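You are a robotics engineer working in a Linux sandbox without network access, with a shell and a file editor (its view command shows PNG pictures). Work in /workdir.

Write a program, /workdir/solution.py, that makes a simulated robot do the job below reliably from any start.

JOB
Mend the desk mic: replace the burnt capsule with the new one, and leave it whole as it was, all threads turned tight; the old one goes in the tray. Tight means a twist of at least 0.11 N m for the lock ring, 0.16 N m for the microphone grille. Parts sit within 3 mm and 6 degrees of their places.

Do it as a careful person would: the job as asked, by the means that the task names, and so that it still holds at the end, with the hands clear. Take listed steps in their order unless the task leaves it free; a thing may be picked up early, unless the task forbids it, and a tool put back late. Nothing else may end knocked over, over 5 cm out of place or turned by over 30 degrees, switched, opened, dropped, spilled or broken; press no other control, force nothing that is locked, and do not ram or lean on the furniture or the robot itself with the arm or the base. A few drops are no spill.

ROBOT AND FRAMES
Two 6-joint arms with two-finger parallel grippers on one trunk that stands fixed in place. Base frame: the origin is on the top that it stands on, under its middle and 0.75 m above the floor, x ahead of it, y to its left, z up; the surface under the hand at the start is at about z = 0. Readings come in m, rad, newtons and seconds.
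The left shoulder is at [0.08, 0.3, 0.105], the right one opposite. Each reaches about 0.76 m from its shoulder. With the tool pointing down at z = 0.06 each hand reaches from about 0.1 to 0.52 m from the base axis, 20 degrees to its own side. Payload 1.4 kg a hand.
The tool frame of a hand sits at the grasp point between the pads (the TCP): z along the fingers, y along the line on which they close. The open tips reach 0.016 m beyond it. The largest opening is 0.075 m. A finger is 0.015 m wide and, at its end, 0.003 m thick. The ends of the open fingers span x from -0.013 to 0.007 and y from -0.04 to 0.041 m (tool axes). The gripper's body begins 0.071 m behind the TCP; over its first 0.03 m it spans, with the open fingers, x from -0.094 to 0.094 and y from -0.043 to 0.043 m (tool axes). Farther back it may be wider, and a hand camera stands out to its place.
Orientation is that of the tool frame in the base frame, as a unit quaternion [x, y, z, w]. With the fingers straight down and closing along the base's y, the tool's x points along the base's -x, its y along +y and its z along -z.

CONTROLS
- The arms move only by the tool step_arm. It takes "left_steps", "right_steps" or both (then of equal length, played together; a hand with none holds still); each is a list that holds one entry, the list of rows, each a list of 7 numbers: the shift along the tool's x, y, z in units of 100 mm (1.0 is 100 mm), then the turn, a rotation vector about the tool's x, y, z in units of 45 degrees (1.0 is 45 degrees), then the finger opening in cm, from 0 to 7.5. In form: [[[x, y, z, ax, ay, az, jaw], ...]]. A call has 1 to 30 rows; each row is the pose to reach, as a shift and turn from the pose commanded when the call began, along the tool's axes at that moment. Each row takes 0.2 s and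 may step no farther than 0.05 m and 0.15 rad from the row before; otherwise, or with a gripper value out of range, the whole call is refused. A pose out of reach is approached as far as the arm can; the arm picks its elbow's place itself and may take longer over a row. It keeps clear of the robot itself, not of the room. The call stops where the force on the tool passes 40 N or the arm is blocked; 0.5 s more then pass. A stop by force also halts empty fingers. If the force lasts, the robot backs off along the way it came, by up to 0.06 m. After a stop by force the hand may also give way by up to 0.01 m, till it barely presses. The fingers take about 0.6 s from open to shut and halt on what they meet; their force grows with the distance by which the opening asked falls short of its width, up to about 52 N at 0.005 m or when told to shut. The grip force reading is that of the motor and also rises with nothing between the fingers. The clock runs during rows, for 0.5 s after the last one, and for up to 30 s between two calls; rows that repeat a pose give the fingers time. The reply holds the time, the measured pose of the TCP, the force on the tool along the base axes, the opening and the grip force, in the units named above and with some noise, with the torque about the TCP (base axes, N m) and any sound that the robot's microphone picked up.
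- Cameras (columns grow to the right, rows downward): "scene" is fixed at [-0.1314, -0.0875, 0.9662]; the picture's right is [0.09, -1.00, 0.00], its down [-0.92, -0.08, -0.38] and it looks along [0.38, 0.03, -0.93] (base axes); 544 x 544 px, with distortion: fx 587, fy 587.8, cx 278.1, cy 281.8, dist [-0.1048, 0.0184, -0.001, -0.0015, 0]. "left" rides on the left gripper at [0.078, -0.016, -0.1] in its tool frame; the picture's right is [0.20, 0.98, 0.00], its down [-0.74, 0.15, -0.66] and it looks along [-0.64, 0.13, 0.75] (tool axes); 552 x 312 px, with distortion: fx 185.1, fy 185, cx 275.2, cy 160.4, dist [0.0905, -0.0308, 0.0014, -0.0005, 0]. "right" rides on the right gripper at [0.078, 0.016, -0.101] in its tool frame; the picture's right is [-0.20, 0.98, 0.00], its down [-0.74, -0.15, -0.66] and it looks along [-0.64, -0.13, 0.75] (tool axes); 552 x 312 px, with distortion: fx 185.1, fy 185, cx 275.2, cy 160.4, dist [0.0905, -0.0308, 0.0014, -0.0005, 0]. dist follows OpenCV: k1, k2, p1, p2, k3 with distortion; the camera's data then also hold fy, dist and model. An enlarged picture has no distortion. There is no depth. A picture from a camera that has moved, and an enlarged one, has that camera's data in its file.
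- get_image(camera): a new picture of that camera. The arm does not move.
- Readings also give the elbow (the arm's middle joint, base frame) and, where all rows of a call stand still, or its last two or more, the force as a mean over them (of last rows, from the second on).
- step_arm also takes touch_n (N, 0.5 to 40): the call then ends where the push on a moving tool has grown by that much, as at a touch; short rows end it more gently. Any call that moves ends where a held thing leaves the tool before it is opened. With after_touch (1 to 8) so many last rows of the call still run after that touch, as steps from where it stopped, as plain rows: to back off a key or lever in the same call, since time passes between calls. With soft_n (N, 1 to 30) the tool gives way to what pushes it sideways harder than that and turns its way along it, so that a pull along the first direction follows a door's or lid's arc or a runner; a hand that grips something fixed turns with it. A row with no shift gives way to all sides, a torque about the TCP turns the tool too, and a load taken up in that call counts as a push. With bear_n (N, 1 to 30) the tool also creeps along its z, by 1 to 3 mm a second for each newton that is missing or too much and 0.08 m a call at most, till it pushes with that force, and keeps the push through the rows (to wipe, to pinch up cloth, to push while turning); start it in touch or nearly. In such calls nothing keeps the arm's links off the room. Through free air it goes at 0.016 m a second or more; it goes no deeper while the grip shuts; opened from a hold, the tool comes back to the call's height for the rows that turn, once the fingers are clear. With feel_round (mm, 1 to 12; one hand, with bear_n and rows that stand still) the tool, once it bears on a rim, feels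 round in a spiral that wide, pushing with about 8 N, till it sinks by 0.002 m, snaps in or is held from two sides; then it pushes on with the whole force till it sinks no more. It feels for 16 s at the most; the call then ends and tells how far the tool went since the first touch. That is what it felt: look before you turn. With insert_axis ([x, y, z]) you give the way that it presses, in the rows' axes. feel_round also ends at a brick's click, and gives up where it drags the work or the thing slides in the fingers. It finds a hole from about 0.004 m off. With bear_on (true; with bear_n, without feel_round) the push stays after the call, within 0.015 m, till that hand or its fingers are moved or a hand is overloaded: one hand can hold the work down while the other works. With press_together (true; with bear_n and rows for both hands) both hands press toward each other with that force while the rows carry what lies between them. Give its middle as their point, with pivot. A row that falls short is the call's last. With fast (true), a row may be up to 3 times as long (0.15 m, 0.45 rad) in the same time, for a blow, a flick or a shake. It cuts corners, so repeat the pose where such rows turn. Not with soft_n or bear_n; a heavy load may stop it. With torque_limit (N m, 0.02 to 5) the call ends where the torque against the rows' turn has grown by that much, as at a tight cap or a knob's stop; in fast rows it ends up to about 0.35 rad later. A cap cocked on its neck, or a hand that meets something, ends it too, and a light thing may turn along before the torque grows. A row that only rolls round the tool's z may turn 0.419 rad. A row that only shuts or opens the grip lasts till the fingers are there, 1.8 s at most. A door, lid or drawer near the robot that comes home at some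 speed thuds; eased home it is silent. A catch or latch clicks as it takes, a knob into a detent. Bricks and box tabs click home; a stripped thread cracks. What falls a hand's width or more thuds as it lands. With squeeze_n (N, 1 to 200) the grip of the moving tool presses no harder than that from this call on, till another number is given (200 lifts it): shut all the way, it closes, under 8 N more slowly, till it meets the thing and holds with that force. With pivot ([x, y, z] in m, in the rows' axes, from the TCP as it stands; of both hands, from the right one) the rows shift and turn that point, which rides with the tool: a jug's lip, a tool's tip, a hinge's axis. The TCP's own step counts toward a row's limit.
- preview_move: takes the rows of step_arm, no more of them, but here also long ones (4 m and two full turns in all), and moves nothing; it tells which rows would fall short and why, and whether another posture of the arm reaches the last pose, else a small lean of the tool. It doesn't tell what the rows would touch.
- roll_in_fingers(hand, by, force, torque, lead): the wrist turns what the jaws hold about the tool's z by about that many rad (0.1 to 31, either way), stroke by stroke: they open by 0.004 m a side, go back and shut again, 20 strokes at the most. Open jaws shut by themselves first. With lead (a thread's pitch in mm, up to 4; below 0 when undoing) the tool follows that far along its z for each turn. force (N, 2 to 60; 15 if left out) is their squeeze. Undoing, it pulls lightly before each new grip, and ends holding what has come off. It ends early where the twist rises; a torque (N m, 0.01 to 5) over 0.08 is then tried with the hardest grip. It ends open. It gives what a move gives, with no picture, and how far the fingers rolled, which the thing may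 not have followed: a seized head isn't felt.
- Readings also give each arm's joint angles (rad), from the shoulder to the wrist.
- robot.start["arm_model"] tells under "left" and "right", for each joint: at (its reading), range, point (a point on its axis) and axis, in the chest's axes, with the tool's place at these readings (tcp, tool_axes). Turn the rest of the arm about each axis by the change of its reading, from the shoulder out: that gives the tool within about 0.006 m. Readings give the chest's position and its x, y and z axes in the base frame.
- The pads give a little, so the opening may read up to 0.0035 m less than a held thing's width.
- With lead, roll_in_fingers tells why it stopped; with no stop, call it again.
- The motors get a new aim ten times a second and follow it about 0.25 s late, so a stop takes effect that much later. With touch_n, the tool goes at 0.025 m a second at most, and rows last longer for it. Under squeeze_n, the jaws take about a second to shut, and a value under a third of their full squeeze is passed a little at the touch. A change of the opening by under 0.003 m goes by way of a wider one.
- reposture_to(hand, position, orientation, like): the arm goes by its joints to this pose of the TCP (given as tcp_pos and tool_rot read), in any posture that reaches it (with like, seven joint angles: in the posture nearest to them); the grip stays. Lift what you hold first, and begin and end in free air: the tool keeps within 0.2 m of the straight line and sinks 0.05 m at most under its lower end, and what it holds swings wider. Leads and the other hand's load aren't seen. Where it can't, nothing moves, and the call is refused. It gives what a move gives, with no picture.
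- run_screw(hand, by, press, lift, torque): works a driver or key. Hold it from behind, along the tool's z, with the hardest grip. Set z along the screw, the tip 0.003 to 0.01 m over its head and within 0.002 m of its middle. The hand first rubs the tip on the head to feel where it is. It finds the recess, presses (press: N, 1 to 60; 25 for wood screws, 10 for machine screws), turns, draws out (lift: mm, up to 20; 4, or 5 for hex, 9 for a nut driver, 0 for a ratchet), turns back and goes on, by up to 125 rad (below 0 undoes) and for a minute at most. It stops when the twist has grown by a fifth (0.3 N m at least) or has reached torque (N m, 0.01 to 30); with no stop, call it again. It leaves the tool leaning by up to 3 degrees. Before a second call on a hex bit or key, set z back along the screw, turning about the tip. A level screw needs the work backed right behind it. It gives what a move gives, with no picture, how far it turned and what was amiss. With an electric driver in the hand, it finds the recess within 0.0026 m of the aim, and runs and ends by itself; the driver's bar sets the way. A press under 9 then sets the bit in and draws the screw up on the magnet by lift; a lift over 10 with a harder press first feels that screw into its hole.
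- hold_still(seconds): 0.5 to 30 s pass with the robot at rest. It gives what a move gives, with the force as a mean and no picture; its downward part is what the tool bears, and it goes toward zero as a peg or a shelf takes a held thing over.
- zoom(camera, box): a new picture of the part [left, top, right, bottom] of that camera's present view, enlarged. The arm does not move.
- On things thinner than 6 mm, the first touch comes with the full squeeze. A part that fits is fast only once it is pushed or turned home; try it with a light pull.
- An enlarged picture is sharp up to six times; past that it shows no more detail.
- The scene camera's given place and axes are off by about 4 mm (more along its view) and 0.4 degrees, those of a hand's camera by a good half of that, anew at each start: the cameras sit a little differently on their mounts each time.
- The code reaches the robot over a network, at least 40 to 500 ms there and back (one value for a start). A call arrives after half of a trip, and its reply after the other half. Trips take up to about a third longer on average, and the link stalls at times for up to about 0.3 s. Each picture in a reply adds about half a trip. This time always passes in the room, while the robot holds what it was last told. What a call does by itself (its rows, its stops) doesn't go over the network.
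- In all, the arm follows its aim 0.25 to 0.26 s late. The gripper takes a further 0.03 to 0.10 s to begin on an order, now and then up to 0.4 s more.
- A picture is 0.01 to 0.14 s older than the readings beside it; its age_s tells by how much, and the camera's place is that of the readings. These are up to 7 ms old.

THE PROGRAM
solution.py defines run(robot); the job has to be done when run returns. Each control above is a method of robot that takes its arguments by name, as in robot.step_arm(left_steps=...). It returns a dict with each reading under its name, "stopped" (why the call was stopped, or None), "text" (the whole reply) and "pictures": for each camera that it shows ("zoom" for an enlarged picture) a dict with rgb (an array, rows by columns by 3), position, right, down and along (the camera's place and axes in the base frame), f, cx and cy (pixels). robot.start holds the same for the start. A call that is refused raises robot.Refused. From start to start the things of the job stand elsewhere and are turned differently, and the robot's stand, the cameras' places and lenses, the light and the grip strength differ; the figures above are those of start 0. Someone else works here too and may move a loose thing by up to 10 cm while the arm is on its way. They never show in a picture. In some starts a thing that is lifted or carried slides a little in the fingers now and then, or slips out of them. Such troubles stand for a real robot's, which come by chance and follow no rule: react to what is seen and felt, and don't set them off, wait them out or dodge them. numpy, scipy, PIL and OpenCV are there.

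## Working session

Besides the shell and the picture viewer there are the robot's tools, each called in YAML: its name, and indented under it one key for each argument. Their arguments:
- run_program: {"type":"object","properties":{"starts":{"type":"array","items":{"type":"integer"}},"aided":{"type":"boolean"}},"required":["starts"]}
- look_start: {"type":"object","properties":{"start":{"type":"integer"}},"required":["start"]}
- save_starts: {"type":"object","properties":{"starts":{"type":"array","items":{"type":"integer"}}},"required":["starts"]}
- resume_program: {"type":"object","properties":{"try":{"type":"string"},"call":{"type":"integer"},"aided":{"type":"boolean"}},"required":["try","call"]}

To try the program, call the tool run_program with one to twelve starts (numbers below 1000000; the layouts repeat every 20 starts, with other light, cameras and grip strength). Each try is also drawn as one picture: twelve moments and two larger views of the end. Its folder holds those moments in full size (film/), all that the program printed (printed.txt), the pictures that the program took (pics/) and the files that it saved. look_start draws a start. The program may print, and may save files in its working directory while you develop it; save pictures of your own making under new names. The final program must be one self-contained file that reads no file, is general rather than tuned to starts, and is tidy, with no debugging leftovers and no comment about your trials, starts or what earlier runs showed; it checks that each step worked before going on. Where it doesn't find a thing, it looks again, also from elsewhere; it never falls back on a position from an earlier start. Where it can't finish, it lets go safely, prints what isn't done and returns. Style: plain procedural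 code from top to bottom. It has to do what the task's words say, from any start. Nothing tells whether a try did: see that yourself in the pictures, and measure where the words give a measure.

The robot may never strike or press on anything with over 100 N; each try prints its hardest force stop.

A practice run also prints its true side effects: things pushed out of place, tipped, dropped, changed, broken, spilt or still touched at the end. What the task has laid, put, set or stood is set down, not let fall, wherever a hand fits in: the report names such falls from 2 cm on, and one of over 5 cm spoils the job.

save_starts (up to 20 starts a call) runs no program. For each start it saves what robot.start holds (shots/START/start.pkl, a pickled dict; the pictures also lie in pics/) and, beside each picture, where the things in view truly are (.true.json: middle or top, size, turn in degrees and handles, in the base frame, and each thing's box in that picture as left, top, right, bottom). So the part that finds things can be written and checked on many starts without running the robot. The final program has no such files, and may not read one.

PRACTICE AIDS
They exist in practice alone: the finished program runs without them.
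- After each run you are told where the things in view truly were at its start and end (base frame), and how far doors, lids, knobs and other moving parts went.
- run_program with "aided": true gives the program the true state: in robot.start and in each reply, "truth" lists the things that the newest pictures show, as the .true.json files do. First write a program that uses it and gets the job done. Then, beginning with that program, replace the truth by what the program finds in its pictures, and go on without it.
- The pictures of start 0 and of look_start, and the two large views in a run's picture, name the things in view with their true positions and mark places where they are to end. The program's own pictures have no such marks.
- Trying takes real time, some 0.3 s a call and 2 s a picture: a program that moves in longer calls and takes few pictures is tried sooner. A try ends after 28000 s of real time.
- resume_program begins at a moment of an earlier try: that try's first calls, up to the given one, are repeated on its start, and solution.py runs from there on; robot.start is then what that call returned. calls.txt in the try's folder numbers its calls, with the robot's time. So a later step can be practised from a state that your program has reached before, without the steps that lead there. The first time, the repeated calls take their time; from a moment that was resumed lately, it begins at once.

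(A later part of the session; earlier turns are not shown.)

```bash
cd /workdir; ls -R runs/002_start14; cat runs/002_start14/calls.txt; tail -c +1 runs/002_start14/printed.txt | cut -c1-700 | head -40
cat > dev/tile.py <<'EOF'
import sys
from PIL import Image, ImageDraw
out=sys.argv[1]; n=int(sys.argv[2]); fs=sys.argv[3:]
ims=[Image.open(f).convert('RGB') for f in fs]
w=max(i.width for i in ims); h=max(i.height for i in ims)
W=Image.new('RGB',(w*n,h*((len(ims)+n-1)//n)))
for k,i in enumerate(ims):
    W.paste(i,((k%n)*w,(k//n)*h)); ImageDraw.Draw(W).text(((k%n)*w+3,(k//n)*h+3),fs[k].split('/')[-1],fill=(255,255,0))
W.save(out)
EOF
python3 dev/tile.py dev/t.png 3 runs/002_start14/pics/00[2-7]*zoom*.png
```

```text
runs/002_start14:
calls.txt
film
film.png
pics
printed.txt
solution.py

runs/002_start14/film:
00_0s.png
01_0s.png
02_0s.png
03_0s.png
04_0s.png
05_0s.png
06_3s.png
07_3s.png
08_3s.png
09_3s.png
10_3s.png
11_3s.png

runs/002_start14/pics:
000_left.json
000_left.png
000_right.json
000_right.png
000_scene.json
000_scene.png
002_zoom.json
002_zoom.png
003_zoom.json
003_zoom.png
004_zoom.json
004_zoom.png
005_zoom.json
005_zoom.png
006_zoom.json
006_zoom.png
007_zoom.json
007_zoom.png
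008_zoom.json
008_zoom.png
1 1.8 s step_arm
2 1.9 s zoom
3 1.9 s zoom
4 2.1 s zoom
5 2.2 s zoom
6 2.3 s zoom
7 2.4 s zoom
8 2.5 s zoom
dict_keys(['stopped', 'text', 'time_s', 'left_tcp_pos', 'left_tool_rot', 'left_wrist_force', 'left_torque', 'left_width', 'left_grip_force', 'left_joint angles', 'left_elbow', 'right_tcp_pos', 'right_tool_rot', 'right_wrist_force', 'right_torque', 'right_width', 'right_grip_force', 'right_joint angles', 'right_elbow', 'chest position', 'chest axes', 'truth', 'pictures', 'arm_model'])
[{'name': 'capsule', 'centre': [0.237, -0.195, 0.023], 'size': [0.027, 0.027, 0.034], 'yaw': 53.0, 'tilt': 0, 'foot_top_z': [0.006, 0.04]}, {'name': 'foam windscreen', 'centre': [0.231, -0.085, 0.123], 'size': [0.058, 0.058, 0.053], 'yaw': -90.0, 'tilt': 0, 'foot_top_z': [0.096, 0.149]}, {'name': 'microphone grille', 'centre': [0.231, -0.085, 0.111], 'size': [0.045, 0.045, 0.062], 'yaw': -90.0, 'tilt': 0, 'foot_top_z': [0.08, 0.142]}, {'name': 'scrap tray', 'top': [0.231, 0.177, 0.01], 'size': [0.094, 0.074], 'yaw': -90.0}, {'name': 'caps lock key', 'centre': [0.403, 0.265, 0.026], 'handles': [[0.403, 0.265, 0.032]], 'moves': 'slides', 'axis': [0.0, 0.0, -1.0], 'now': -0.0, 'shut_open': [0.0
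time_s: 1.8
left_tcp_pos: [0.3991, 0.2944, 0.1208]
left_tool_rot: [-0.002, 1.0, -0.005, -0.003]
left_wrist_force: [-0.6, 0.2, 0.7]
left_torque: [0.01, -0.02, 0.0]
left_width: 0.0751
left_grip_force: 0.1
left_joint angles: [0.009, 0.44, 0.0, 1.304, 1.403, 1.56, 0.012]
left_elbow: [0.1929, 0.2991, 0.3441]
right_tcp_pos: [0.278, -0.4749, 0.1548]
right_tool_rot: [0.002, 1.0, -0.003, -0.001]
right_wrist_force: [-1.1, 2.2, -0.7]
right_torque: [-0.04, -0.03, -0.03]
right_width: 0.0751
right_grip_force: 0.1
right_joint angles: [-0.585, 0.169, 0.0, 1.525, 1.447, 1.576, -0.583]
right_elbow: [0.114, -0.3361, 0.3648]
right joints allow a turn about the tool's z of: [2.793, -1.396]
chest position: [0.0001, -0.0001, 0.105]
chest axes: [[1.0, 0.0, 0.0], [0.0, 1.0, 0.0], [0.0, 0.0, 1.0]] dict_keys(['stopped', 'text', 'time_s', 'left_tcp_pos', 'left_tool_rot', 'left_wrist_force', 'left_torque', 'left_width', 'left_grip_force', 'left_joint angles', 'left_elbow', 'right_tcp_pos', 'right_tool_rot', 'right_wrist_force', 'right_torque', 'right_width', 'right_grip_force', 'right_joint angles', 'right_elbow', "right joints allow a turn about the tool's z of", 'chest position', 'chest axes', 'truth', 'pictures']) dict_keys([])
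2.14 times; it has an f, cx and cy of its own {'position': array([-0.1959,  0.4839,  0.7457]), 'right': array([-0.8281, -0.5606,  0.    ]), 'down': array([-0.3737,  0.5519, -0.7455]), 'along': array([ 0.4179, -0.6173, -0.6665]), 'f': 1418.9, 'cx': 278.1, 'cy': 525.9, 'age_s': 0.054, 'rgb': (544, 544, 3)}
4.44 times; it has an f, cx and cy of its own {'position': array([-0.1959,  0.4839,  0.7457]), 'right': array([-0.8281, -0.5606,  0.    ]), 'down': array([-0.3737,  0.5519, -0.7455]), 'along': array([ 0.4179, -0.6173, -0.6665]), 'f': 2945.1, 'cx': 488.0, 'cy': 996.4, 'age_s': 0.088, 'rgb': (544, 544, 3)}
4.41 times; it has an f, cx and cy of its own {'position': array([-0.1959,  0.4839,  0.7457]), 'right': array([-0.8281, -0.5606,  0.    ]), 'down': array([-0.3737,  0.5519, -0.7455]), 'along': array([ 0.4179, -0.6173, -0.6665]), 'f': 2926.6, 'cx': 128.1, 'cy': 1082.2, 'age_s': 0.075, 'rgb': (544, 544, 3)}
4.51 times; it has an f, cx and cy of its own {'position': array([-0.1959,  0.4839,  0.7457]), 'right': array([-0.8281, -0.5606,  0.    ]), 'down': array([-0.3737,  0.5519, -0.7455]), 'along': array([ 0.4179, -0.6173, -0.6665]), 'f': 2989.2, 'cx': 399.1, 'cy': 641.8, 'age_s': 0.062, 'rgb': (544, 544, 3)}
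4.48 times; it has an f, cx and cy of its own {'position': array([-0.1959,  0.4839,  0.7457]), 'right': array([-0.8281, -0.5606,  0.    ]), 'down': array([-0.3737,  0.5519, -0.7455]), 'along': array([ 0.4179, -0.6173, -0.6665]), 'f': 2968.1, 'cx': 36.8, 'cy': 775.3, 'age_s': 0.096, 'rgb': (544, 544, 3)}
3.88 times; it has an f, cx and cy of its own {'position': array([-0.1959,  0.4839,  0.7457]), 'right': array([-0.8281, -0.5606,  0.    ]), 'down': array([-0.3737,  0.5519, -0.7455]), 'along': array([ 0.4179, -0.6173, -0.6665]), 'f': 2575.0, 'cx': 342.3, 'cy': 278.7, 'age_s': 0.063, 'rgb': (544, 544, 3)}
13.56 times; it has an f, cx and cy of its own {'position': array([-0.1959,  0.4839,  0.7457]), 'right': array([-0.8281, -0.5606,  0.    ]), 'down': array([-0.3737,  0.5519, -0.7455]), 'along': array([ 0.4179, -0.6173, -0.6665]), 'f': 8993.1, 'cx': -161.5, 'cy': 838.6, 'age_s': 0.096, 'rgb': (544, 544, 3)}
```

View /workdir/dev/t.png

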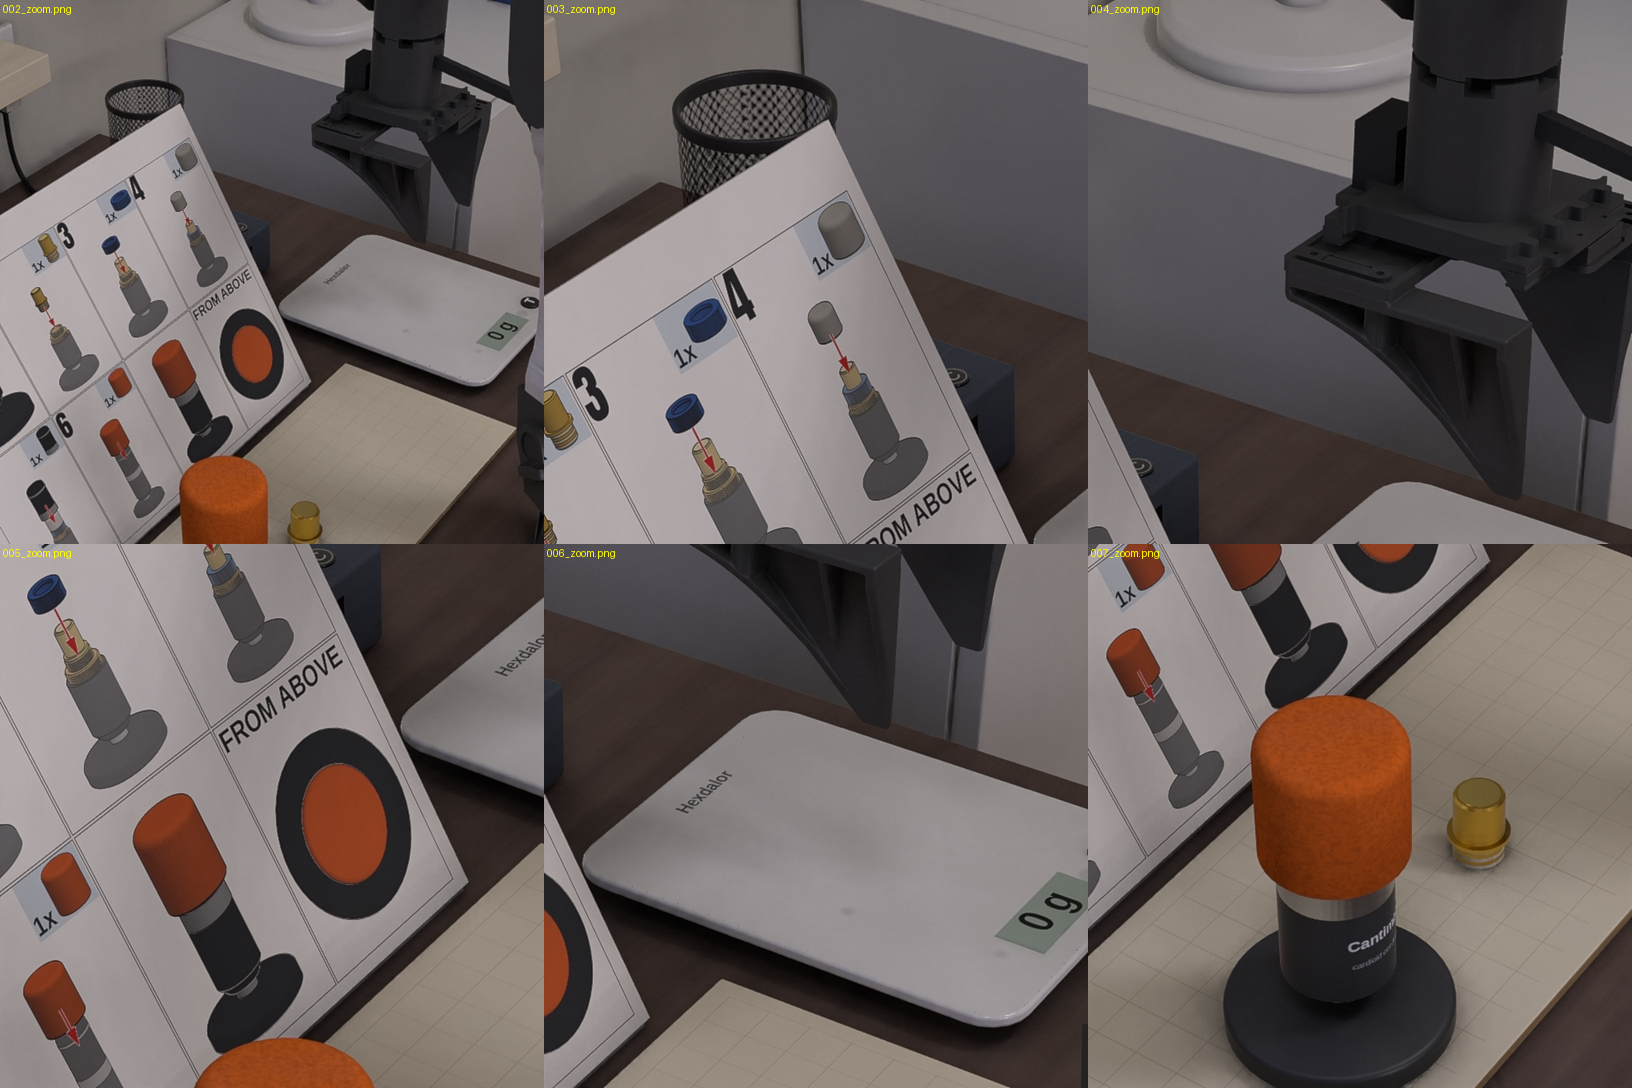

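```bash
cd /workdir; cat > solution.py <<'EOF'
import numpy as np
def run(robot):
    rows=[[0.1*i/2,-0.3*i,-0.05*i,0,0,0,7.5] for i in range(1,8)]
    r=robot.step_arm(right_steps=[rows])
    for n,b in enumerate([[270,80,335,145],[325,80,390,145],[375,78,440,143],[425,75,490,140],[270,135,335,200],[325,135,390,200]]):
        r=robot.zoom(camera='scene',box=b)
EOF
```

```text
(no output)
```

run_program:
  starts: [3]

```text
start 3: the program ran to its end; ended at 5 s after 7 calls; force stops 0; side effects: none; picture: runs/003_start3/film.png
truly, at the start (base frame, m): capsule middle [0.227, -0.236, 0.023], turned 67.0 degrees; foam windscreen middle [0.231, -0.085, 0.123], turned -90.0 degrees; scrap tray top [0.231, 0.177, 0.01], turned -90.0 degrees; caps lock key middle [0.403, 0.265, 0.026], slid to -0.0 (shut 0.0, open 0.004); tab key middle [0.421, 0.27, 0.027], slid to -0.0 (shut 0.0, open 0.004); left shift key middle [0.385, 0.258, 0.026], slid to -0.0 (shut 0.0, open 0.004); tilde key middle [0.44, 0.277, 0.028], slid to -0.0 (shut 0.0, open 0.004); left control key middle [0.365, 0.265, 0.025], slid to -0.0 (shut 0.0, open 0.004); q key middle [0.424, 0.246, 0.027], slid to -0.0 (shut 0.0, open 0.004); one key middle [0.442, 0.258, 0.028], slid to -0.0 (shut 0.0, open 0.004); a key middle [0.406, 0.239, 0.026], slid to -0.0 (shut 0.0, open 0.004); escape key middle [0.463, 0.28, 0.029], slid to -0.0 (shut 0.0, open 0.004); small speaker middle [0.383, 0.312, 0.008], turned -104.0 degrees; system key middle [0.367, 0.241, 0.025], slid to -0.0 (shut 0.0, open 0.004); red wire middle [0.363, 0.312, 0.012]; z key middle [0.388, 0.227, 0.025], slid to -0.0 (shut 0.0, open 0.004)
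truly, at the end (base frame, m): capsule middle [0.227, -0.236, 0.023], turned 67.0 degrees; foam windscreen middle [0.231, -0.085, 0.123], turned -90.0 degrees; scrap tray top [0.231, 0.177, 0.01], turned -90.0 degrees; caps lock key middle [0.403, 0.265, 0.026], slid to -0.0 (shut 0.0, open 0.004); tab key middle [0.421, 0.27, 0.027], slid to -0.0 (shut 0.0, open 0.004); left shift key middle [0.385, 0.258, 0.026], slid to -0.0 (shut 0.0, open 0.004); tilde key middle [0.44, 0.277, 0.028], slid to -0.0 (shut 0.0, open 0.004); left control key middle [0.365, 0.265, 0.025], slid to -0.0 (shut 0.0, open 0.004); q key middle [0.424, 0.246, 0.027], slid to -0.0 (shut 0.0, open 0.004); one key middle [0.442, 0.258, 0.028], slid to -0.0 (shut 0.0, open 0.004); a key middle [0.406, 0.239, 0.026], slid to -0.0 (shut 0.0, open 0.004); escape key middle [0.463, 0.28, 0.029], slid to -0.0 (shut 0.0, open 0.004); small speaker middle [0.383, 0.312, 0.008], turned -104.0 degrees; system key middle [0.367, 0.241, 0.025], slid to -0.0 (shut 0.0, open 0.004); red wire middle [0.363, 0.312, 0.012]; z key middle [0.388, 0.227, 0.025], slid to -0.0 (shut 0.0, open 0.004)
truly, parts that move: caps lock key slides from 0 (shut) to 4 (open) mm: -0 at the start, -0 to -0 on the way, -0 at the end; tab key slides from 0 (shut) to 4 (open) mm: -0 at the start, -0 to -0 on the way, -0 at the end; left shift key slides from 0 (shut) to 4 (open) mm: -0 at the start, -0 to -0 on the way, -0 at the end; tilde key slides from 0 (shut) to 4 (open) mm: -0 at the start, -0 to -0 on the way, -0 at the end; left control key slides from 0 (shut) to 4 (open) mm: -0 at the start, -0 to -0 on the way, -0 at the end; q key slides from 0 (shut) to 4 (open) mm: -0 at the start, -0 to -0 on the way, -0 at the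 end; one key slides from 0 (shut) to 4 (open) mm: -0 at the start, -0 to -0 on the way, -0 at the end; a key slides from 0 (shut) to 4 (open) mm: -0 at the start, -0 to -0 on the way, -0 at the end
```

```bash
cd /workdir; python3 dev/tile.py dev/t.png 3 runs/003_start3/pics/00[2-7]*zoom*.png
```

```text
(no output)
```

View /workdir/dev/t.png

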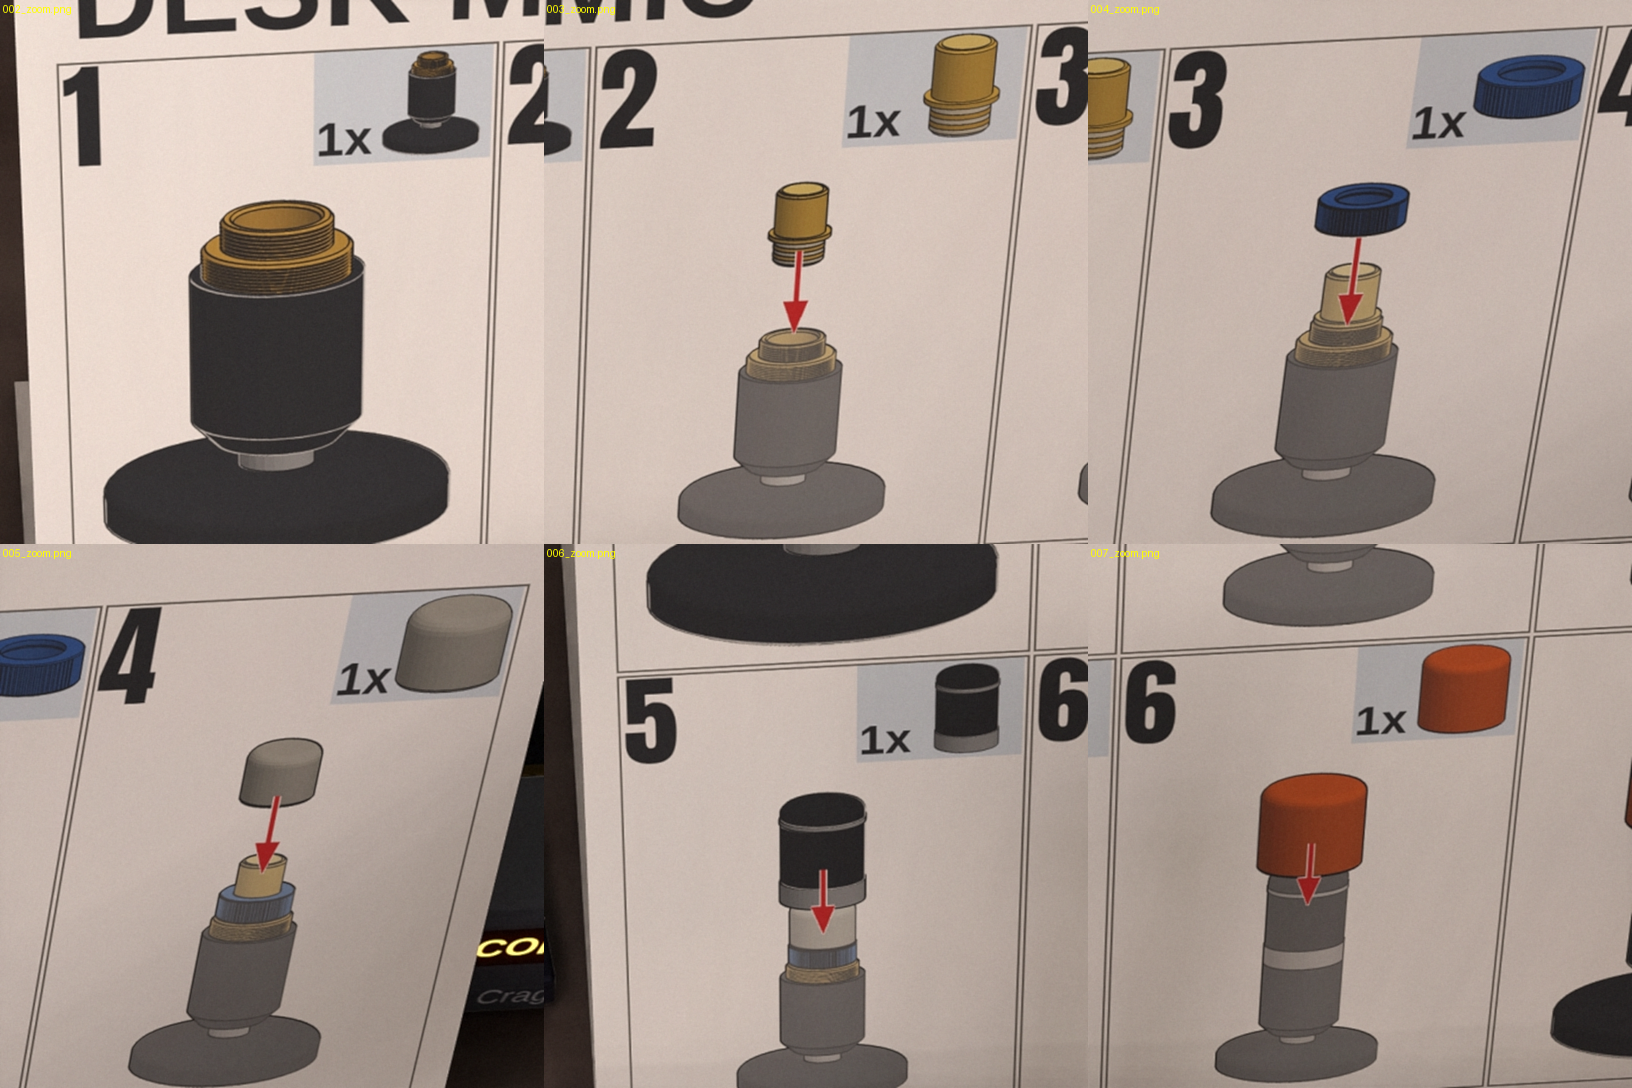

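```bash
cd /workdir; cat > dev/kin.py <<'EOF'
import pickle, numpy as np
from scipy.spatial.transform import Rotation as Rot
from scipy.optimize import least_squares
S=pickle.load(open('/workdir/shots/0/start.pkl','rb'))
def fk(hand,q,S=S,pts=False):
    m=S['arm_model'][hand]; R=np.eye(3); t=np.zeros(3); P=[]
    for a,p,q0,qi in zip(m['axis'],m['point'],m['at'],q):
        a=np.array(a);p=np.array(p)
        P.append(R@p+t+np.array(S['chest position']))
        if not a.any(): continue
        Ri=Rot.from_rotvec(a/np.linalg.norm(a)*(qi-q0)).as_matrix()
        t=t+R@(p-Ri@p); R=R@Ri
    p=R@np.array(m['tcp'])+t+np.array(S['chest position'])
    A=np.array(m['tool_axes']).T
    u,_,v=np.linalg.svd(A); A=u@v
    if pts: return P
    return p,R@A
def ik(hand,p,R,q0=None):
    m=S['arm_model'][hand]; rg=np.array(m['range']); idx=[0,1,3,4,5,6]
    q=np.array(m['at'] if q0 is None else q0,float)
    def f(x):
        q[idx]=x; pp,RR=fk(hand,q)
        return np.r_[(pp-p)*10,Rot.from_matrix(RR@R.T).as_rotvec()]
    r=least_squares(f,np.clip(q[idx],rg[idx,0]+1e-3,rg[idx,1]-1e-3),bounds=(rg[idx,0],rg[idx,1]))
    q[idx]=r.x
    return q.copy(),np.linalg.norm(r.fun[:3])*100,np.degrees(np.linalg.norm(r.fun[3:]))
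DOWN=np.diag([-1.,1,-1])
def down(yaw): return Rot.from_euler('z',yaw,degrees=True).as_matrix()@DOWN
def side(az,dip):
    # fingers point along azimuth az, dipping by dip; camera (tool +x) up
    z=np.array([np.cos(np.radians(az))*np.cos(np.radians(dip)),np.sin(np.radians(az))*np.cos(np.radians(dip)),-np.sin(np.radians(dip))])
    x=np.array([0,0,1.])-z*z[2]; x/=np.linalg.norm(x)
    return np.c_[x,np.cross(z,x),z]
if __name__=='__main__':
    np.set_printoptions(precision=2,suppress=True)
    for y in(-.085,-.185):
        for z in(.02,.1,.15,.18,.2,.22,.25):
            print(y,z,*ik('right',np.array([.231,y,z]),down(45)))
    for y in(-.085,-.185):
      for az in (-60,-75,-90):
        for dip in(0,20,35,50):
            for flip in (0,1):
                R=side(az,dip)
                if flip: R=R@np.diag([-1.,-1,1])
                print(y,az,dip,flip,*ik('left',np.array([.231,y,.055]),R,[1.2,.8,0,1.3,0,1.57,0]))
EOF
python3 dev/kin.py
```

```text
-0.085 0.02 [0.88 0.26 0.   1.96 0.92 1.57 0.1 ] 2.842559270616907e-09 4.65321068002422e-09
-0.085 0.1 [0.88 0.18 0.   1.73 1.23 1.57 0.1 ] 7.252905734626082e-10 1.0290990365746579e-09
-0.085 0.15 [0.88 0.18 0.   1.53 1.43 1.57 0.1 ] 3.36250855144528e-07 4.60645496038841e-07
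-0.085 0.18 [0.88 0.18 0.   1.4  1.54 1.57 0.1 ] 0.7516003090039651 1.0196962044344458
-0.085 0.2 [0.88 0.13 0.   1.38 1.54 1.57 0.1 ] 3.6859320502351753 5.063934444928548
-0.085 0.22 [0.88 0.09 0.   1.36 1.54 1.57 0.1 ] 6.528354955199503 9.104260524925992
-0.085 0.25 [0.88 0.03 0.   1.31 1.54 1.57 0.1 ] 10.57301021948589 15.124525516085024
-0.185 0.02 [ 0.63  0.01  0.    2.25  0.89  1.57 -0.16] 7.042881669333027e-10 8.775649610194285e-10
-0.185 0.1 [ 0.63 -0.08  0.    2.    1.22  1.57 -0.16] 6.06150798995435e-08 9.780682460645285e-08
-0.185 0.15 [ 0.63 -0.08  0.    1.81  1.42  1.57 -0.16] 4.7834711441583555e-11 5.3210584203257273e-11
-0.185 0.18 [ 0.63 -0.07  0.    1.67  1.54  1.57 -0.16] 0.12149630358859514 0.13281053970216727
-0.185 0.2 [ 0.63 -0.12  0.    1.64  1.54  1.57 -0.16] 4.269042382168945 4.800701315150999
-0.185 0.22 [ 0.63 -0.17  0.    1.61  1.54  1.58 -0.16] 8.083681180145131 9.389564818977899
-0.185 0.25 [ 0.63 -0.23  0.    1.55  1.54  1.58 -0.16] 13.141310542934326 16.094057757871628
-0.085 -60 0 0 [ 1.6   0.46  0.    2.31 -0.37  2.61 -2.06] 18.24000272246365 49.192509104583785
-0.085 -60 0 1 [ 1.22  0.39  0.    2.74 -1.54  1.75  0.  ] 0.5524960432628294 1.2497287199561768
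-0.085 -60 20 0 [ 1.57  0.35  0.    2.27 -0.06  2.45 -2.06] 18.4562005773322 44.126868736828236
-0.085 -60 20 1 [ 1.21  0.09  0.    2.56 -0.73  1.72  0.05] 4.169351487496323e-12 3.5543870312512067e-12
-0.085 -60 35 0 [ 1.54  0.31  0.    2.18  0.2   2.32 -2.06] 18.370025195339153 41.95278287563828
-0.085 -60 35 1 [ 1.19  0.08  0.    2.32 -0.21  1.69  0.08] 2.039934852185396e-11 1.5374482027555315e-11
-0.085 -60 50 0 [ 1.51  0.31  0.    2.04  0.48  2.19 -2.06] 18.182273805338532 41.17172615060615
-0.085 -60 50 1 [1.17 0.18 0.   2.02 0.24 1.65 0.1 ] 3.0315458881297024e-11 1.720938717700147e-11
-0.085 -75 0 0 [ 0.7   0.48  0.    2.29 -0.34  0.49  2.06] 17.63822021256738 46.89152508601753
-0.085 -75 0 1 [ 1.05  0.4   0.    2.73 -1.54  1.31 -0.01] 0.49970693267396216 1.144866400866812
-0.085 -75 20 0 [ 0.73  0.37  0.    2.25 -0.04  0.67  2.06] 17.457266619565594 41.56170149672638
-0.085 -75 20 1 [ 1.07  0.1   0.    2.56 -0.73  1.35 -0.08] 1.918362605448652e-12 3.014666157991531e-12
-0.085 -75 35 0 [0.76 0.32 0.   2.17 0.21 0.81 2.06] 17.20208422020653 39.25801812578662
-0.085 -75 35 1 [ 1.1   0.08  0.    2.31 -0.2   1.4  -0.12] 2.01766056628226e-11 1.2288071641117346e-11
-0.085 -75 50 0 [0.8  0.32 0.   2.03 0.48 0.95 2.06] 16.95221130643071 38.42282455590716
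-0.085 -75 50 1 [ 1.12  0.19  0.    2.02  0.25  1.45 -0.15] 2.3189879973205912e-11 1.1917628298561625e-11
-0.085 -90 0 0 [ 0.7   0.57  0.    2.19 -0.22  0.35  2.06] 13.627689451815051 34.84235245743938
-0.085 -90 0 1 [ 0.91  0.45  0.    2.65 -1.54  0.91 -0.  ] 0.028053342250095266 0.07463323854855142
-0.085 -90 20 0 [0.73 0.43 0.   2.2  0.01 0.58 2.06] 12.03262739029835 28.339642009471024
-0.085 -90 20 1 [ 0.96  0.14  0.    2.48 -0.63  1.   -0.24] 4.644914445067638e-13 8.42752528001178e-14
-0.085 -90 35 0 [0.77 0.35 0.   2.14 0.23 0.76 2.06] 11.148106642141029 25.427894265859592
-0.085 -90 35 1 [ 1.01  0.12  0.    2.25 -0.11  1.12 -0.34] 2.1373708092736586e-12 1.386208595006213e-12
-0.085 -90 50 0 [0.81 0.33 0.   2.02 0.48 0.94 2.06] 10.68033608347591 24.333037619642518
-0.085 -90 50 1 [ 1.07  0.22  0.    1.97  0.32  1.26 -0.4 ] 9.452925735663646e-12 7.640020009140633e-12
-0.185 -60 0 0 [ 1.58  0.71  0.    1.84 -0.17  2.58 -2.06] 14.12275330787163 49.813961849321565
-0.185 -60 0 1 [ 1.32  0.59  0.    2.33 -1.35  1.84  0.  ] 1.1089700640912819e-11 3.007951284941179e-11
-0.185 -60 20 0 [ 1.56  0.63  0.    1.79  0.12  2.41 -2.06] 14.385907876657564 44.52127640134304
-0.185 -60 20 1 [ 1.3   0.39  0.    2.16 -0.62  1.81  0.09] 3.544273982392691e-13 1.4968357497914864e-13
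-0.185 -60 35 0 [ 1.53  0.61  0.    1.69  0.37  2.28 -2.06] 14.389011944575497 42.02081401272757
-0.185 -60 35 1 [ 1.28  0.4   0.    1.9  -0.1   1.76  0.14] 6.008517483429853e-10 3.0693913768535283e-10
-0.185 -60 50 0 [ 1.5   0.64  0.    1.52  0.65  2.15 -2.06] 14.316288368474275 40.81840558463132
-0.185 -60 50 1 [1.26 0.52 0.   1.55 0.38 1.71 0.17] 7.318494058546985e-09 5.050380679957315e-09
-0.185 -75 0 0 [ 0.9   0.66  0.    1.92 -0.29  0.67  2.06] 14.507665898662205 54.47355413854621
-0.185 -75 0 1 [ 1.19  0.58  0.    2.35 -1.36  1.46  0.  ] 2.663786421924029e-11 7.640758795854644e-11
-0.185 -75 20 0 [0.92 0.6  0.   1.84 0.05 0.8  2.06] 15.784892663372698 49.864815944779544
-0.185 -75 20 1 [ 1.2   0.38  0.    2.17 -0.63  1.47 -0.04] 5.295880929093773e-13 2.0188281751995005e-13
-0.185 -75 35 0 [0.94 0.59 0.   1.72 0.34 0.9  2.06] 16.2322339816275 47.71124876157628
-0.185 -75 35 1 [ 1.21  0.39  0.    1.91 -0.12  1.49 -0.06] 1.0478418055656195e-09 5.58099695802647e-10
-0.185 -75 50 0 [0.96 0.63 0.   1.54 0.64 1.01 2.06] 16.373638181031435 46.68567014024867
-0.185 -75 50 1 [ 1.22  0.52  0.    1.56  0.37  1.51 -0.07] 1.352812595058548e-09 9.767118501859192e-10
-0.185 -90 0 0 [ 0.88  0.77  0.    1.74 -0.05  0.45  2.06] 12.744317855698137 42.80476340579674
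-0.185 -90 0 1 [ 1.08  0.6   0.    2.29 -1.33  1.08  0.  ] 1.1522043252078677e-11 1.2432443490029851e-11
-0.185 -90 20 0 [0.9  0.68 0.   1.74 0.18 0.66 2.06] 12.066606963884835 36.69968293748658
-0.185 -90 20 1 [ 1.11  0.41  0.    2.12 -0.57  1.14 -0.17] 5.551548787055442e-13 2.0551359254881493e-13
-0.185 -90 35 0 [0.93 0.64 0.   1.66 0.41 0.82 2.06] 11.625295329742562 33.7598168357389
-0.185 -90 35 1 [ 1.14  0.42  0.    1.86 -0.05  1.22 -0.26] 6.142046788316625e-11 3.1568777614249665e-11
-0.185 -90 50 0 [0.96 0.65 0.   1.51 0.66 0.98 2.06] 11.334288168230627 32.32438701894554
-0.185 -90 50 1 [ 1.18  0.54  0.    1.52  0.42  1.32 -0.31] 2.002685474353479e-13 6.871006807160755e-14
```

```bash
cd /workdir; cat > dev/lib0.py <<'EOF'
import numpy as np, cv2, pickle
from scipy.spatial.transform import Rotation as Rot
np.set_printoptions(precision=4,suppress=True,linewidth=200)
DOWN=np.diag([-1.,1,-1])
ST={}
def down(yaw): return Rot.from_euler('z',yaw,degrees=True).as_matrix()@DOWN
def side(az,dip):
    z=np.array([np.cos(np.radians(az))*np.cos(np.radians(dip)),np.sin(np.radians(az))*np.cos(np.radians(dip)),-np.sin(np.radians(dip))])
    x=-(np.array([0,0,1.])-z*z[2]); x/=np.linalg.norm(x)
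    return np.c_[x,np.cross(z,x),z]
def pose(h):
    r=ST['r']; return np.array(r[h+'_tcp_pos']),Rot.from_quat(r[h+'_tool_rot']).as_matrix()
def call(name,**k):
    r=getattr(ST['robot'],name)(**k)
    if 'left_tcp_pos' in r: ST['r']=r
    return r
def init(robot):
    ST['robot']=robot; ST['r']=robot.start; ST['jaw']={h:min(7.5,robot.start[h+'_width']*100) for h in('left','right')}
def rel(h,d,w,jaw=None,step=0.025,hold=0,astep=0.13,**k):
    # d, w in tool axes
    if jaw is not None: ST['jaw'][h]=jaw
    d=np.array(d,float); w=np.array(w,float)
    n=int(max(1,np.ceil(np.linalg.norm(d)/step),np.ceil(np.linalg.norm(w)/astep)))
    rows=[list(np.r_[d*10*i/n,w/(np.pi/4)*i/n,ST['jaw'][h]]) for i in range(1,n+1)]
    rows+=[rows[-1]]*hold
    return call('step_arm',**{h+'_steps':[rows]},**k)
def go(h,p,R=None,**k):
    p0,R0=pose(h)
    if R is None: R=R0
    return rel(h,R0.T@(np.array(p)-p0),Rot.from_matrix(R0.T@R).as_rotvec(),**k)
def show(h,tag=''):
    r=ST['r']; p,R=pose(h)
    print(tag,r['time_s'],h,p,'z',R[:,2],'yaw %.1f'%np.degrees(np.arctan2(-R[1,0],-R[0,0])),'F',r[h+'_wrist_force'],'T',r[h+'_torque'],'w',r[h+'_width'],r[h+'_grip_force'],r['stopped'])
def proj(pic,P):
    d=np.atleast_2d(P)-pic['position']; z=d@pic['along']; x=d@pic['right']/z; y=d@pic['down']/z
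    if 'dist' in pic:
        k1,k2,p1,p2,k3=pic['dist']; r2=x*x+y*y; g=1+k1*r2+k2*r2**2+k3*r2**3
        x,y=x*g+2*p1*x*y+p2*(r2+2*x*x),y*g+p1*(r2+2*y*y)+2*p2*x*y
    return np.c_[pic['f']*x+pic['cx'],pic.get('fy',pic['f'])*y+pic['cy']]
def szoom(P,rad):
    pic=ST['robot'].start['pictures']['scene'] if 'scene' in ST['robot'].start['pictures'] else ST.setdefault('scene',None) or call('get_image',camera='scene')['pictures']['scene']
    ST['scene']=pic
    u=proj(pic,P)[0]; h=rad*pic['f']/((np.array(P)-pic['position'])@pic['along'])
    u=np.clip(u,h,544-h)
    return call('zoom',camera='scene',box=[float(v) for v in np.r_[u-h,u+h]])
def truth(r=None):
    for t in (r or ST['r']).get('truth',[]):
        if any(k in t['name'] for k in('key','wire','plug','speaker','cord','leaflet','board')): continue
        print('   T',t['name'],t.get('centre',t.get('top')),t.get('size'),'yaw',t.get('yaw'),'tilt',t.get('tilt'),t.get('foot_top_z'),{k:v for k,v in t.items() if k not in('name','centre','top','size','yaw','tilt','foot_top_z','box')} or '')
EOF
cat > dev/e1.py <<'EOF'
def run(robot):
    init(robot)
    h='right'
    go(h,[.24,-.33,.15],down(0),hold=2); show(h)
    for yaw,j in((55,7.5),(55,0),(-35,7.5),(-35,0),(-35,4.5)):
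        go(h,[.24,-.33,.15],down(yaw),jaw=j,hold=4); show(h)
        szoom([.24,-.33,.21],.13)
    call('get_image',camera='right')
    go(h,[.24,-.33,.15],down(30),hold=2); show(h)
    for ax in range(3):
        for s in [1]*6+[-1]*8:
            d=np.zeros(3); d[ax]=s*.001
            rel(h,d,[0,0,0]); show(h,f'ax{ax} {s}')
    call('hold_still',seconds=3); show(h)
EOF
cat dev/lib0.py dev/e1.py > solution.py
```

```text
(no output)
```

run_program:
  starts: [10]
  aided: true

```text
start 10: the program ran to its end; ended at 60 s after 56 calls; force stops 0; side effects: none; picture: runs/004_start10/film.png
truly, at the start (base frame, m): capsule middle [0.264, -0.3, 0.023], turned 45.0 degrees; foam windscreen middle [0.231, -0.085, 0.123], turned -90.0 degrees; microphone grille middle [0.231, -0.085, 0.111], turned -90.0 degrees; scrap tray top [0.231, 0.177, 0.01], turned -90.0 degrees; caps lock key middle [0.403, 0.265, 0.026], slid to -0.0 (shut 0.0, open 0.004); tab key middle [0.421, 0.27, 0.027], slid to -0.0 (shut 0.0, open 0.004); left shift key middle [0.385, 0.258, 0.026], slid to -0.0 (shut 0.0, open 0.004); tilde key middle [0.44, 0.277, 0.028], slid to -0.0 (shut 0.0, open 0.004); left control key middle [0.365, 0.265, 0.025], slid to -0.0 (shut 0.0, open 0.004); q key middle [0.424, 0.246, 0.027], slid to -0.0 (shut 0.0, open 0.004); one key middle [0.442, 0.258, 0.028], slid to -0.0 (shut 0.0, open 0.004); a key middle [0.406, 0.239, 0.026], slid to -0.0 (shut 0.0, open 0.004); system key middle [0.367, 0.241, 0.025], slid to -0.0 (shut 0.0, open 0.004); escape key middle [0.463, 0.28, 0.029], slid to -0.0 (shut 0.0, open 0.004); red wire middle [0.363, 0.312, 0.012]; small speaker middle [0.383, 0.312, 0.008], turned -104.0 degrees
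truly, at the end (base frame, m): capsule middle [0.264, -0.3, 0.023], turned 45.0 degrees; foam windscreen middle [0.231, -0.085, 0.123], turned -90.0 degrees; microphone grille middle [0.231, -0.085, 0.111], turned -90.0 degrees; scrap tray top [0.231, 0.177, 0.01], turned -90.0 degrees; caps lock key middle [0.403, 0.265, 0.026], slid to -0.0 (shut 0.0, open 0.004); tab key middle [0.421, 0.27, 0.027], slid to -0.0 (shut 0.0, open 0.004); left shift key middle [0.385, 0.258, 0.026], slid to -0.0 (shut 0.0, open 0.004); tilde key middle [0.44, 0.277, 0.028], slid to -0.0 (shut 0.0, open 0.004); left control key middle [0.365, 0.265, 0.025], slid to -0.0 (shut 0.0, open 0.004); q key middle [0.424, 0.246, 0.027], slid to -0.0 (shut 0.0, open 0.004); one key middle [0.442, 0.258, 0.028], slid to -0.0 (shut 0.0, open 0.004); a key middle [0.406, 0.239, 0.026], slid to -0.0 (shut 0.0, open 0.004); system key middle [0.367, 0.241, 0.025], slid to -0.0 (shut 0.0, open 0.004); red wire middle [0.363, 0.312, 0.012]; escape key middle [0.463, 0.28, 0.029], slid to -0.0 (shut 0.0, open 0.004); small speaker middle [0.383, 0.312, 0.008], turned -104.0 degrees
truly, parts that move: caps lock key slides from 0 (shut) to 4 (open) mm: -0 at the start, -0 to -0 on the way, -0 at the end; tab key slides from 0 (shut) to 4 (open) mm: -0 at the start, -0 to -0 on the way, -0 at the end; left shift key slides from 0 (shut) to 4 (open) mm: -0 at the start, -0 to -0 on the way, -0 at the end; tilde key slides from 0 (shut) to 4 (open) mm: -0 at the start, -0 to -0 on the way, -0 at the end; left control key slides from 0 (shut) to 4 (open) mm: -0 at the start, -0 to -0 on the way, -0 at the end; q key slides from 0 (shut) to 4 (open) mm: -0 at the start, -0 to -0 on the way, -0 at the end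; one key slides from 0 (shut) to 4 (open) mm: -0 at the start, -0 to -0 on the way, -0 at the end; a key slides from 0 (shut) to 4 (open) mm: -0 at the start, -0 to -0 on the way, -0 at the end
 right [ 0.2436 -0.3272  0.152 ] z [ 0.0194 -0.0031 -0.9998] yaw 29.7 F [-1.1, 0.5, -1.0] T [0.02, 0.06, -0.02] w 0.0454 0.1 None
ax1 -1 42.8 right [ 0.2435 -0.3286  0.1518] z [ 0.0194 -0.0031 -0.9998] yaw 29.7 F [-0.9, 0.7, -0.1] T [0.01, 0.01, 0.0] w 0.0454 0.1 None
ax1 -1 43.6 right [ 0.2438 -0.3291  0.1517] z [ 0.0194 -0.0031 -0.9998] yaw 29.7 F [-0.5, 0.6, -0.6] T [0.0, -0.01, -0.02] w 0.0454 0.0 None
ax2 1 44.5 right [ 0.244  -0.3291  0.1513] z [ 0.017  -0.0017 -0.9999] yaw 29.7 F [-0.8, 1.0, -0.7] T [0.0, 0.03, -0.04] w 0.0454 0.1 None
ax2 1 45.4 right [ 0.2442 -0.3292  0.1513] z [ 0.017  -0.0017 -0.9999] yaw 29.7 F [-0.8, 0.4, 0.2] T [0.02, 0.02, -0.05] w 0.0454 0.0 None
ax2 1 46.3 right [ 0.2444 -0.3293  0.1511] z [ 0.0194 -0.0031 -0.9998] yaw 29.7 F [-0.9, 0.3, 0.9] T [0.03, 0.0, 0.02] w 0.0454 0.0 None
ax2 1 47.1 right [ 0.2453 -0.3299  0.1509] z [ 0.0233 -0.0021 -0.9997] yaw 29.7 F [0.5, -0.3, 0.3] T [0.04, 0.04, 0.01] w 0.0454 0.0 None
ax2 1 48.0 right [ 0.2454 -0.33    0.1508] z [ 0.0233 -0.0021 -0.9997] yaw 29.7 F [-0.3, 0.5, 0.2] T [-0.01, 0.05, 0.01] w 0.0454 0.0 None
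ax2 1 48.9 right [ 0.2456 -0.3301  0.1499] z [ 0.0233 -0.0021 -0.9997] yaw 29.7 F [0.7, 0.9, 1.4] T [-0.02, 0.04, -0.03] w 0.0454 0.1 None
ax2 -1 49.8 right [ 0.2455 -0.3301  0.1499] z [ 0.0233 -0.0021 -0.9997] yaw 29.7 F [-0.1, 0.5, 1.2] T [0.0, 0.05, -0.02] w 0.0454 0.1 None
ax2 -1 50.7 right [ 0.2455 -0.3301  0.1499] z [ 0.0233 -0.0021 -0.9997] yaw 29.7 F [-0.2, 0.6, -0.2] T [-0.01, 0.01, -0.01] w 0.0454 0.0 None
ax2 -1 51.5 right [ 0.2454 -0.3302  0.15  ] z [ 0.0214 -0.0026 -0.9998] yaw 29.7 F [-0.5, 0.3, -1.6] T [0.0, 0.0, 0.0] w 0.0454 0.0 None
ax2 -1 52.4 right [ 0.2453 -0.3302  0.1501] z [ 0.0214 -0.0026 -0.9998] yaw 29.7 F [-1.7, 0.8, -1.0] T [0.03, -0.1, -0.04] w 0.0454 0.0 None
ax2 -1 53.3 right [ 0.2452 -0.33    0.1503] z [ 0.0214 -0.0026 -0.9998] yaw 29.7 F [-1.2, 1.3, -0.5] T [0.02, -0.02, -0.02] w 0.0454 0.0 None
ax2 -1 54.1 right [ 0.2455 -0.33    0.1503] z [ 0.0233 -0.0021 -0.9997] yaw 29.7 F [-0.8, 0.1, -1.2] T [0.04, 0.0, 0.0] w 0.0454 0.0 None
ax2 -1 55.0 right [ 0.2461 -0.3301  0.1516] z [ 0.0257 -0.0035 -0.9997] yaw 29.7 F [-0.4, 0.6, -1.4] T [0.02, -0.03, -0.05] w 0.0454 0.0 None
ax2 -1 55.9 right [ 0.2467 -0.3301  0.1529] z [ 0.0277 -0.003  -0.9996] yaw 29.8 F [-1.0, 0.0, -1.8] T [-0.01, -0.02, -0.02] w 0.0454 0.1 None
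 59.6 right [ 0.2469 -0.3301  0.153 ] z [ 0.0282 -0.0049 -0.9996] yaw 29.7 F [-1.5, 0.3, -1.9] T [0.0, -0.06, -0.02] w 0.0454 0.1 None
```

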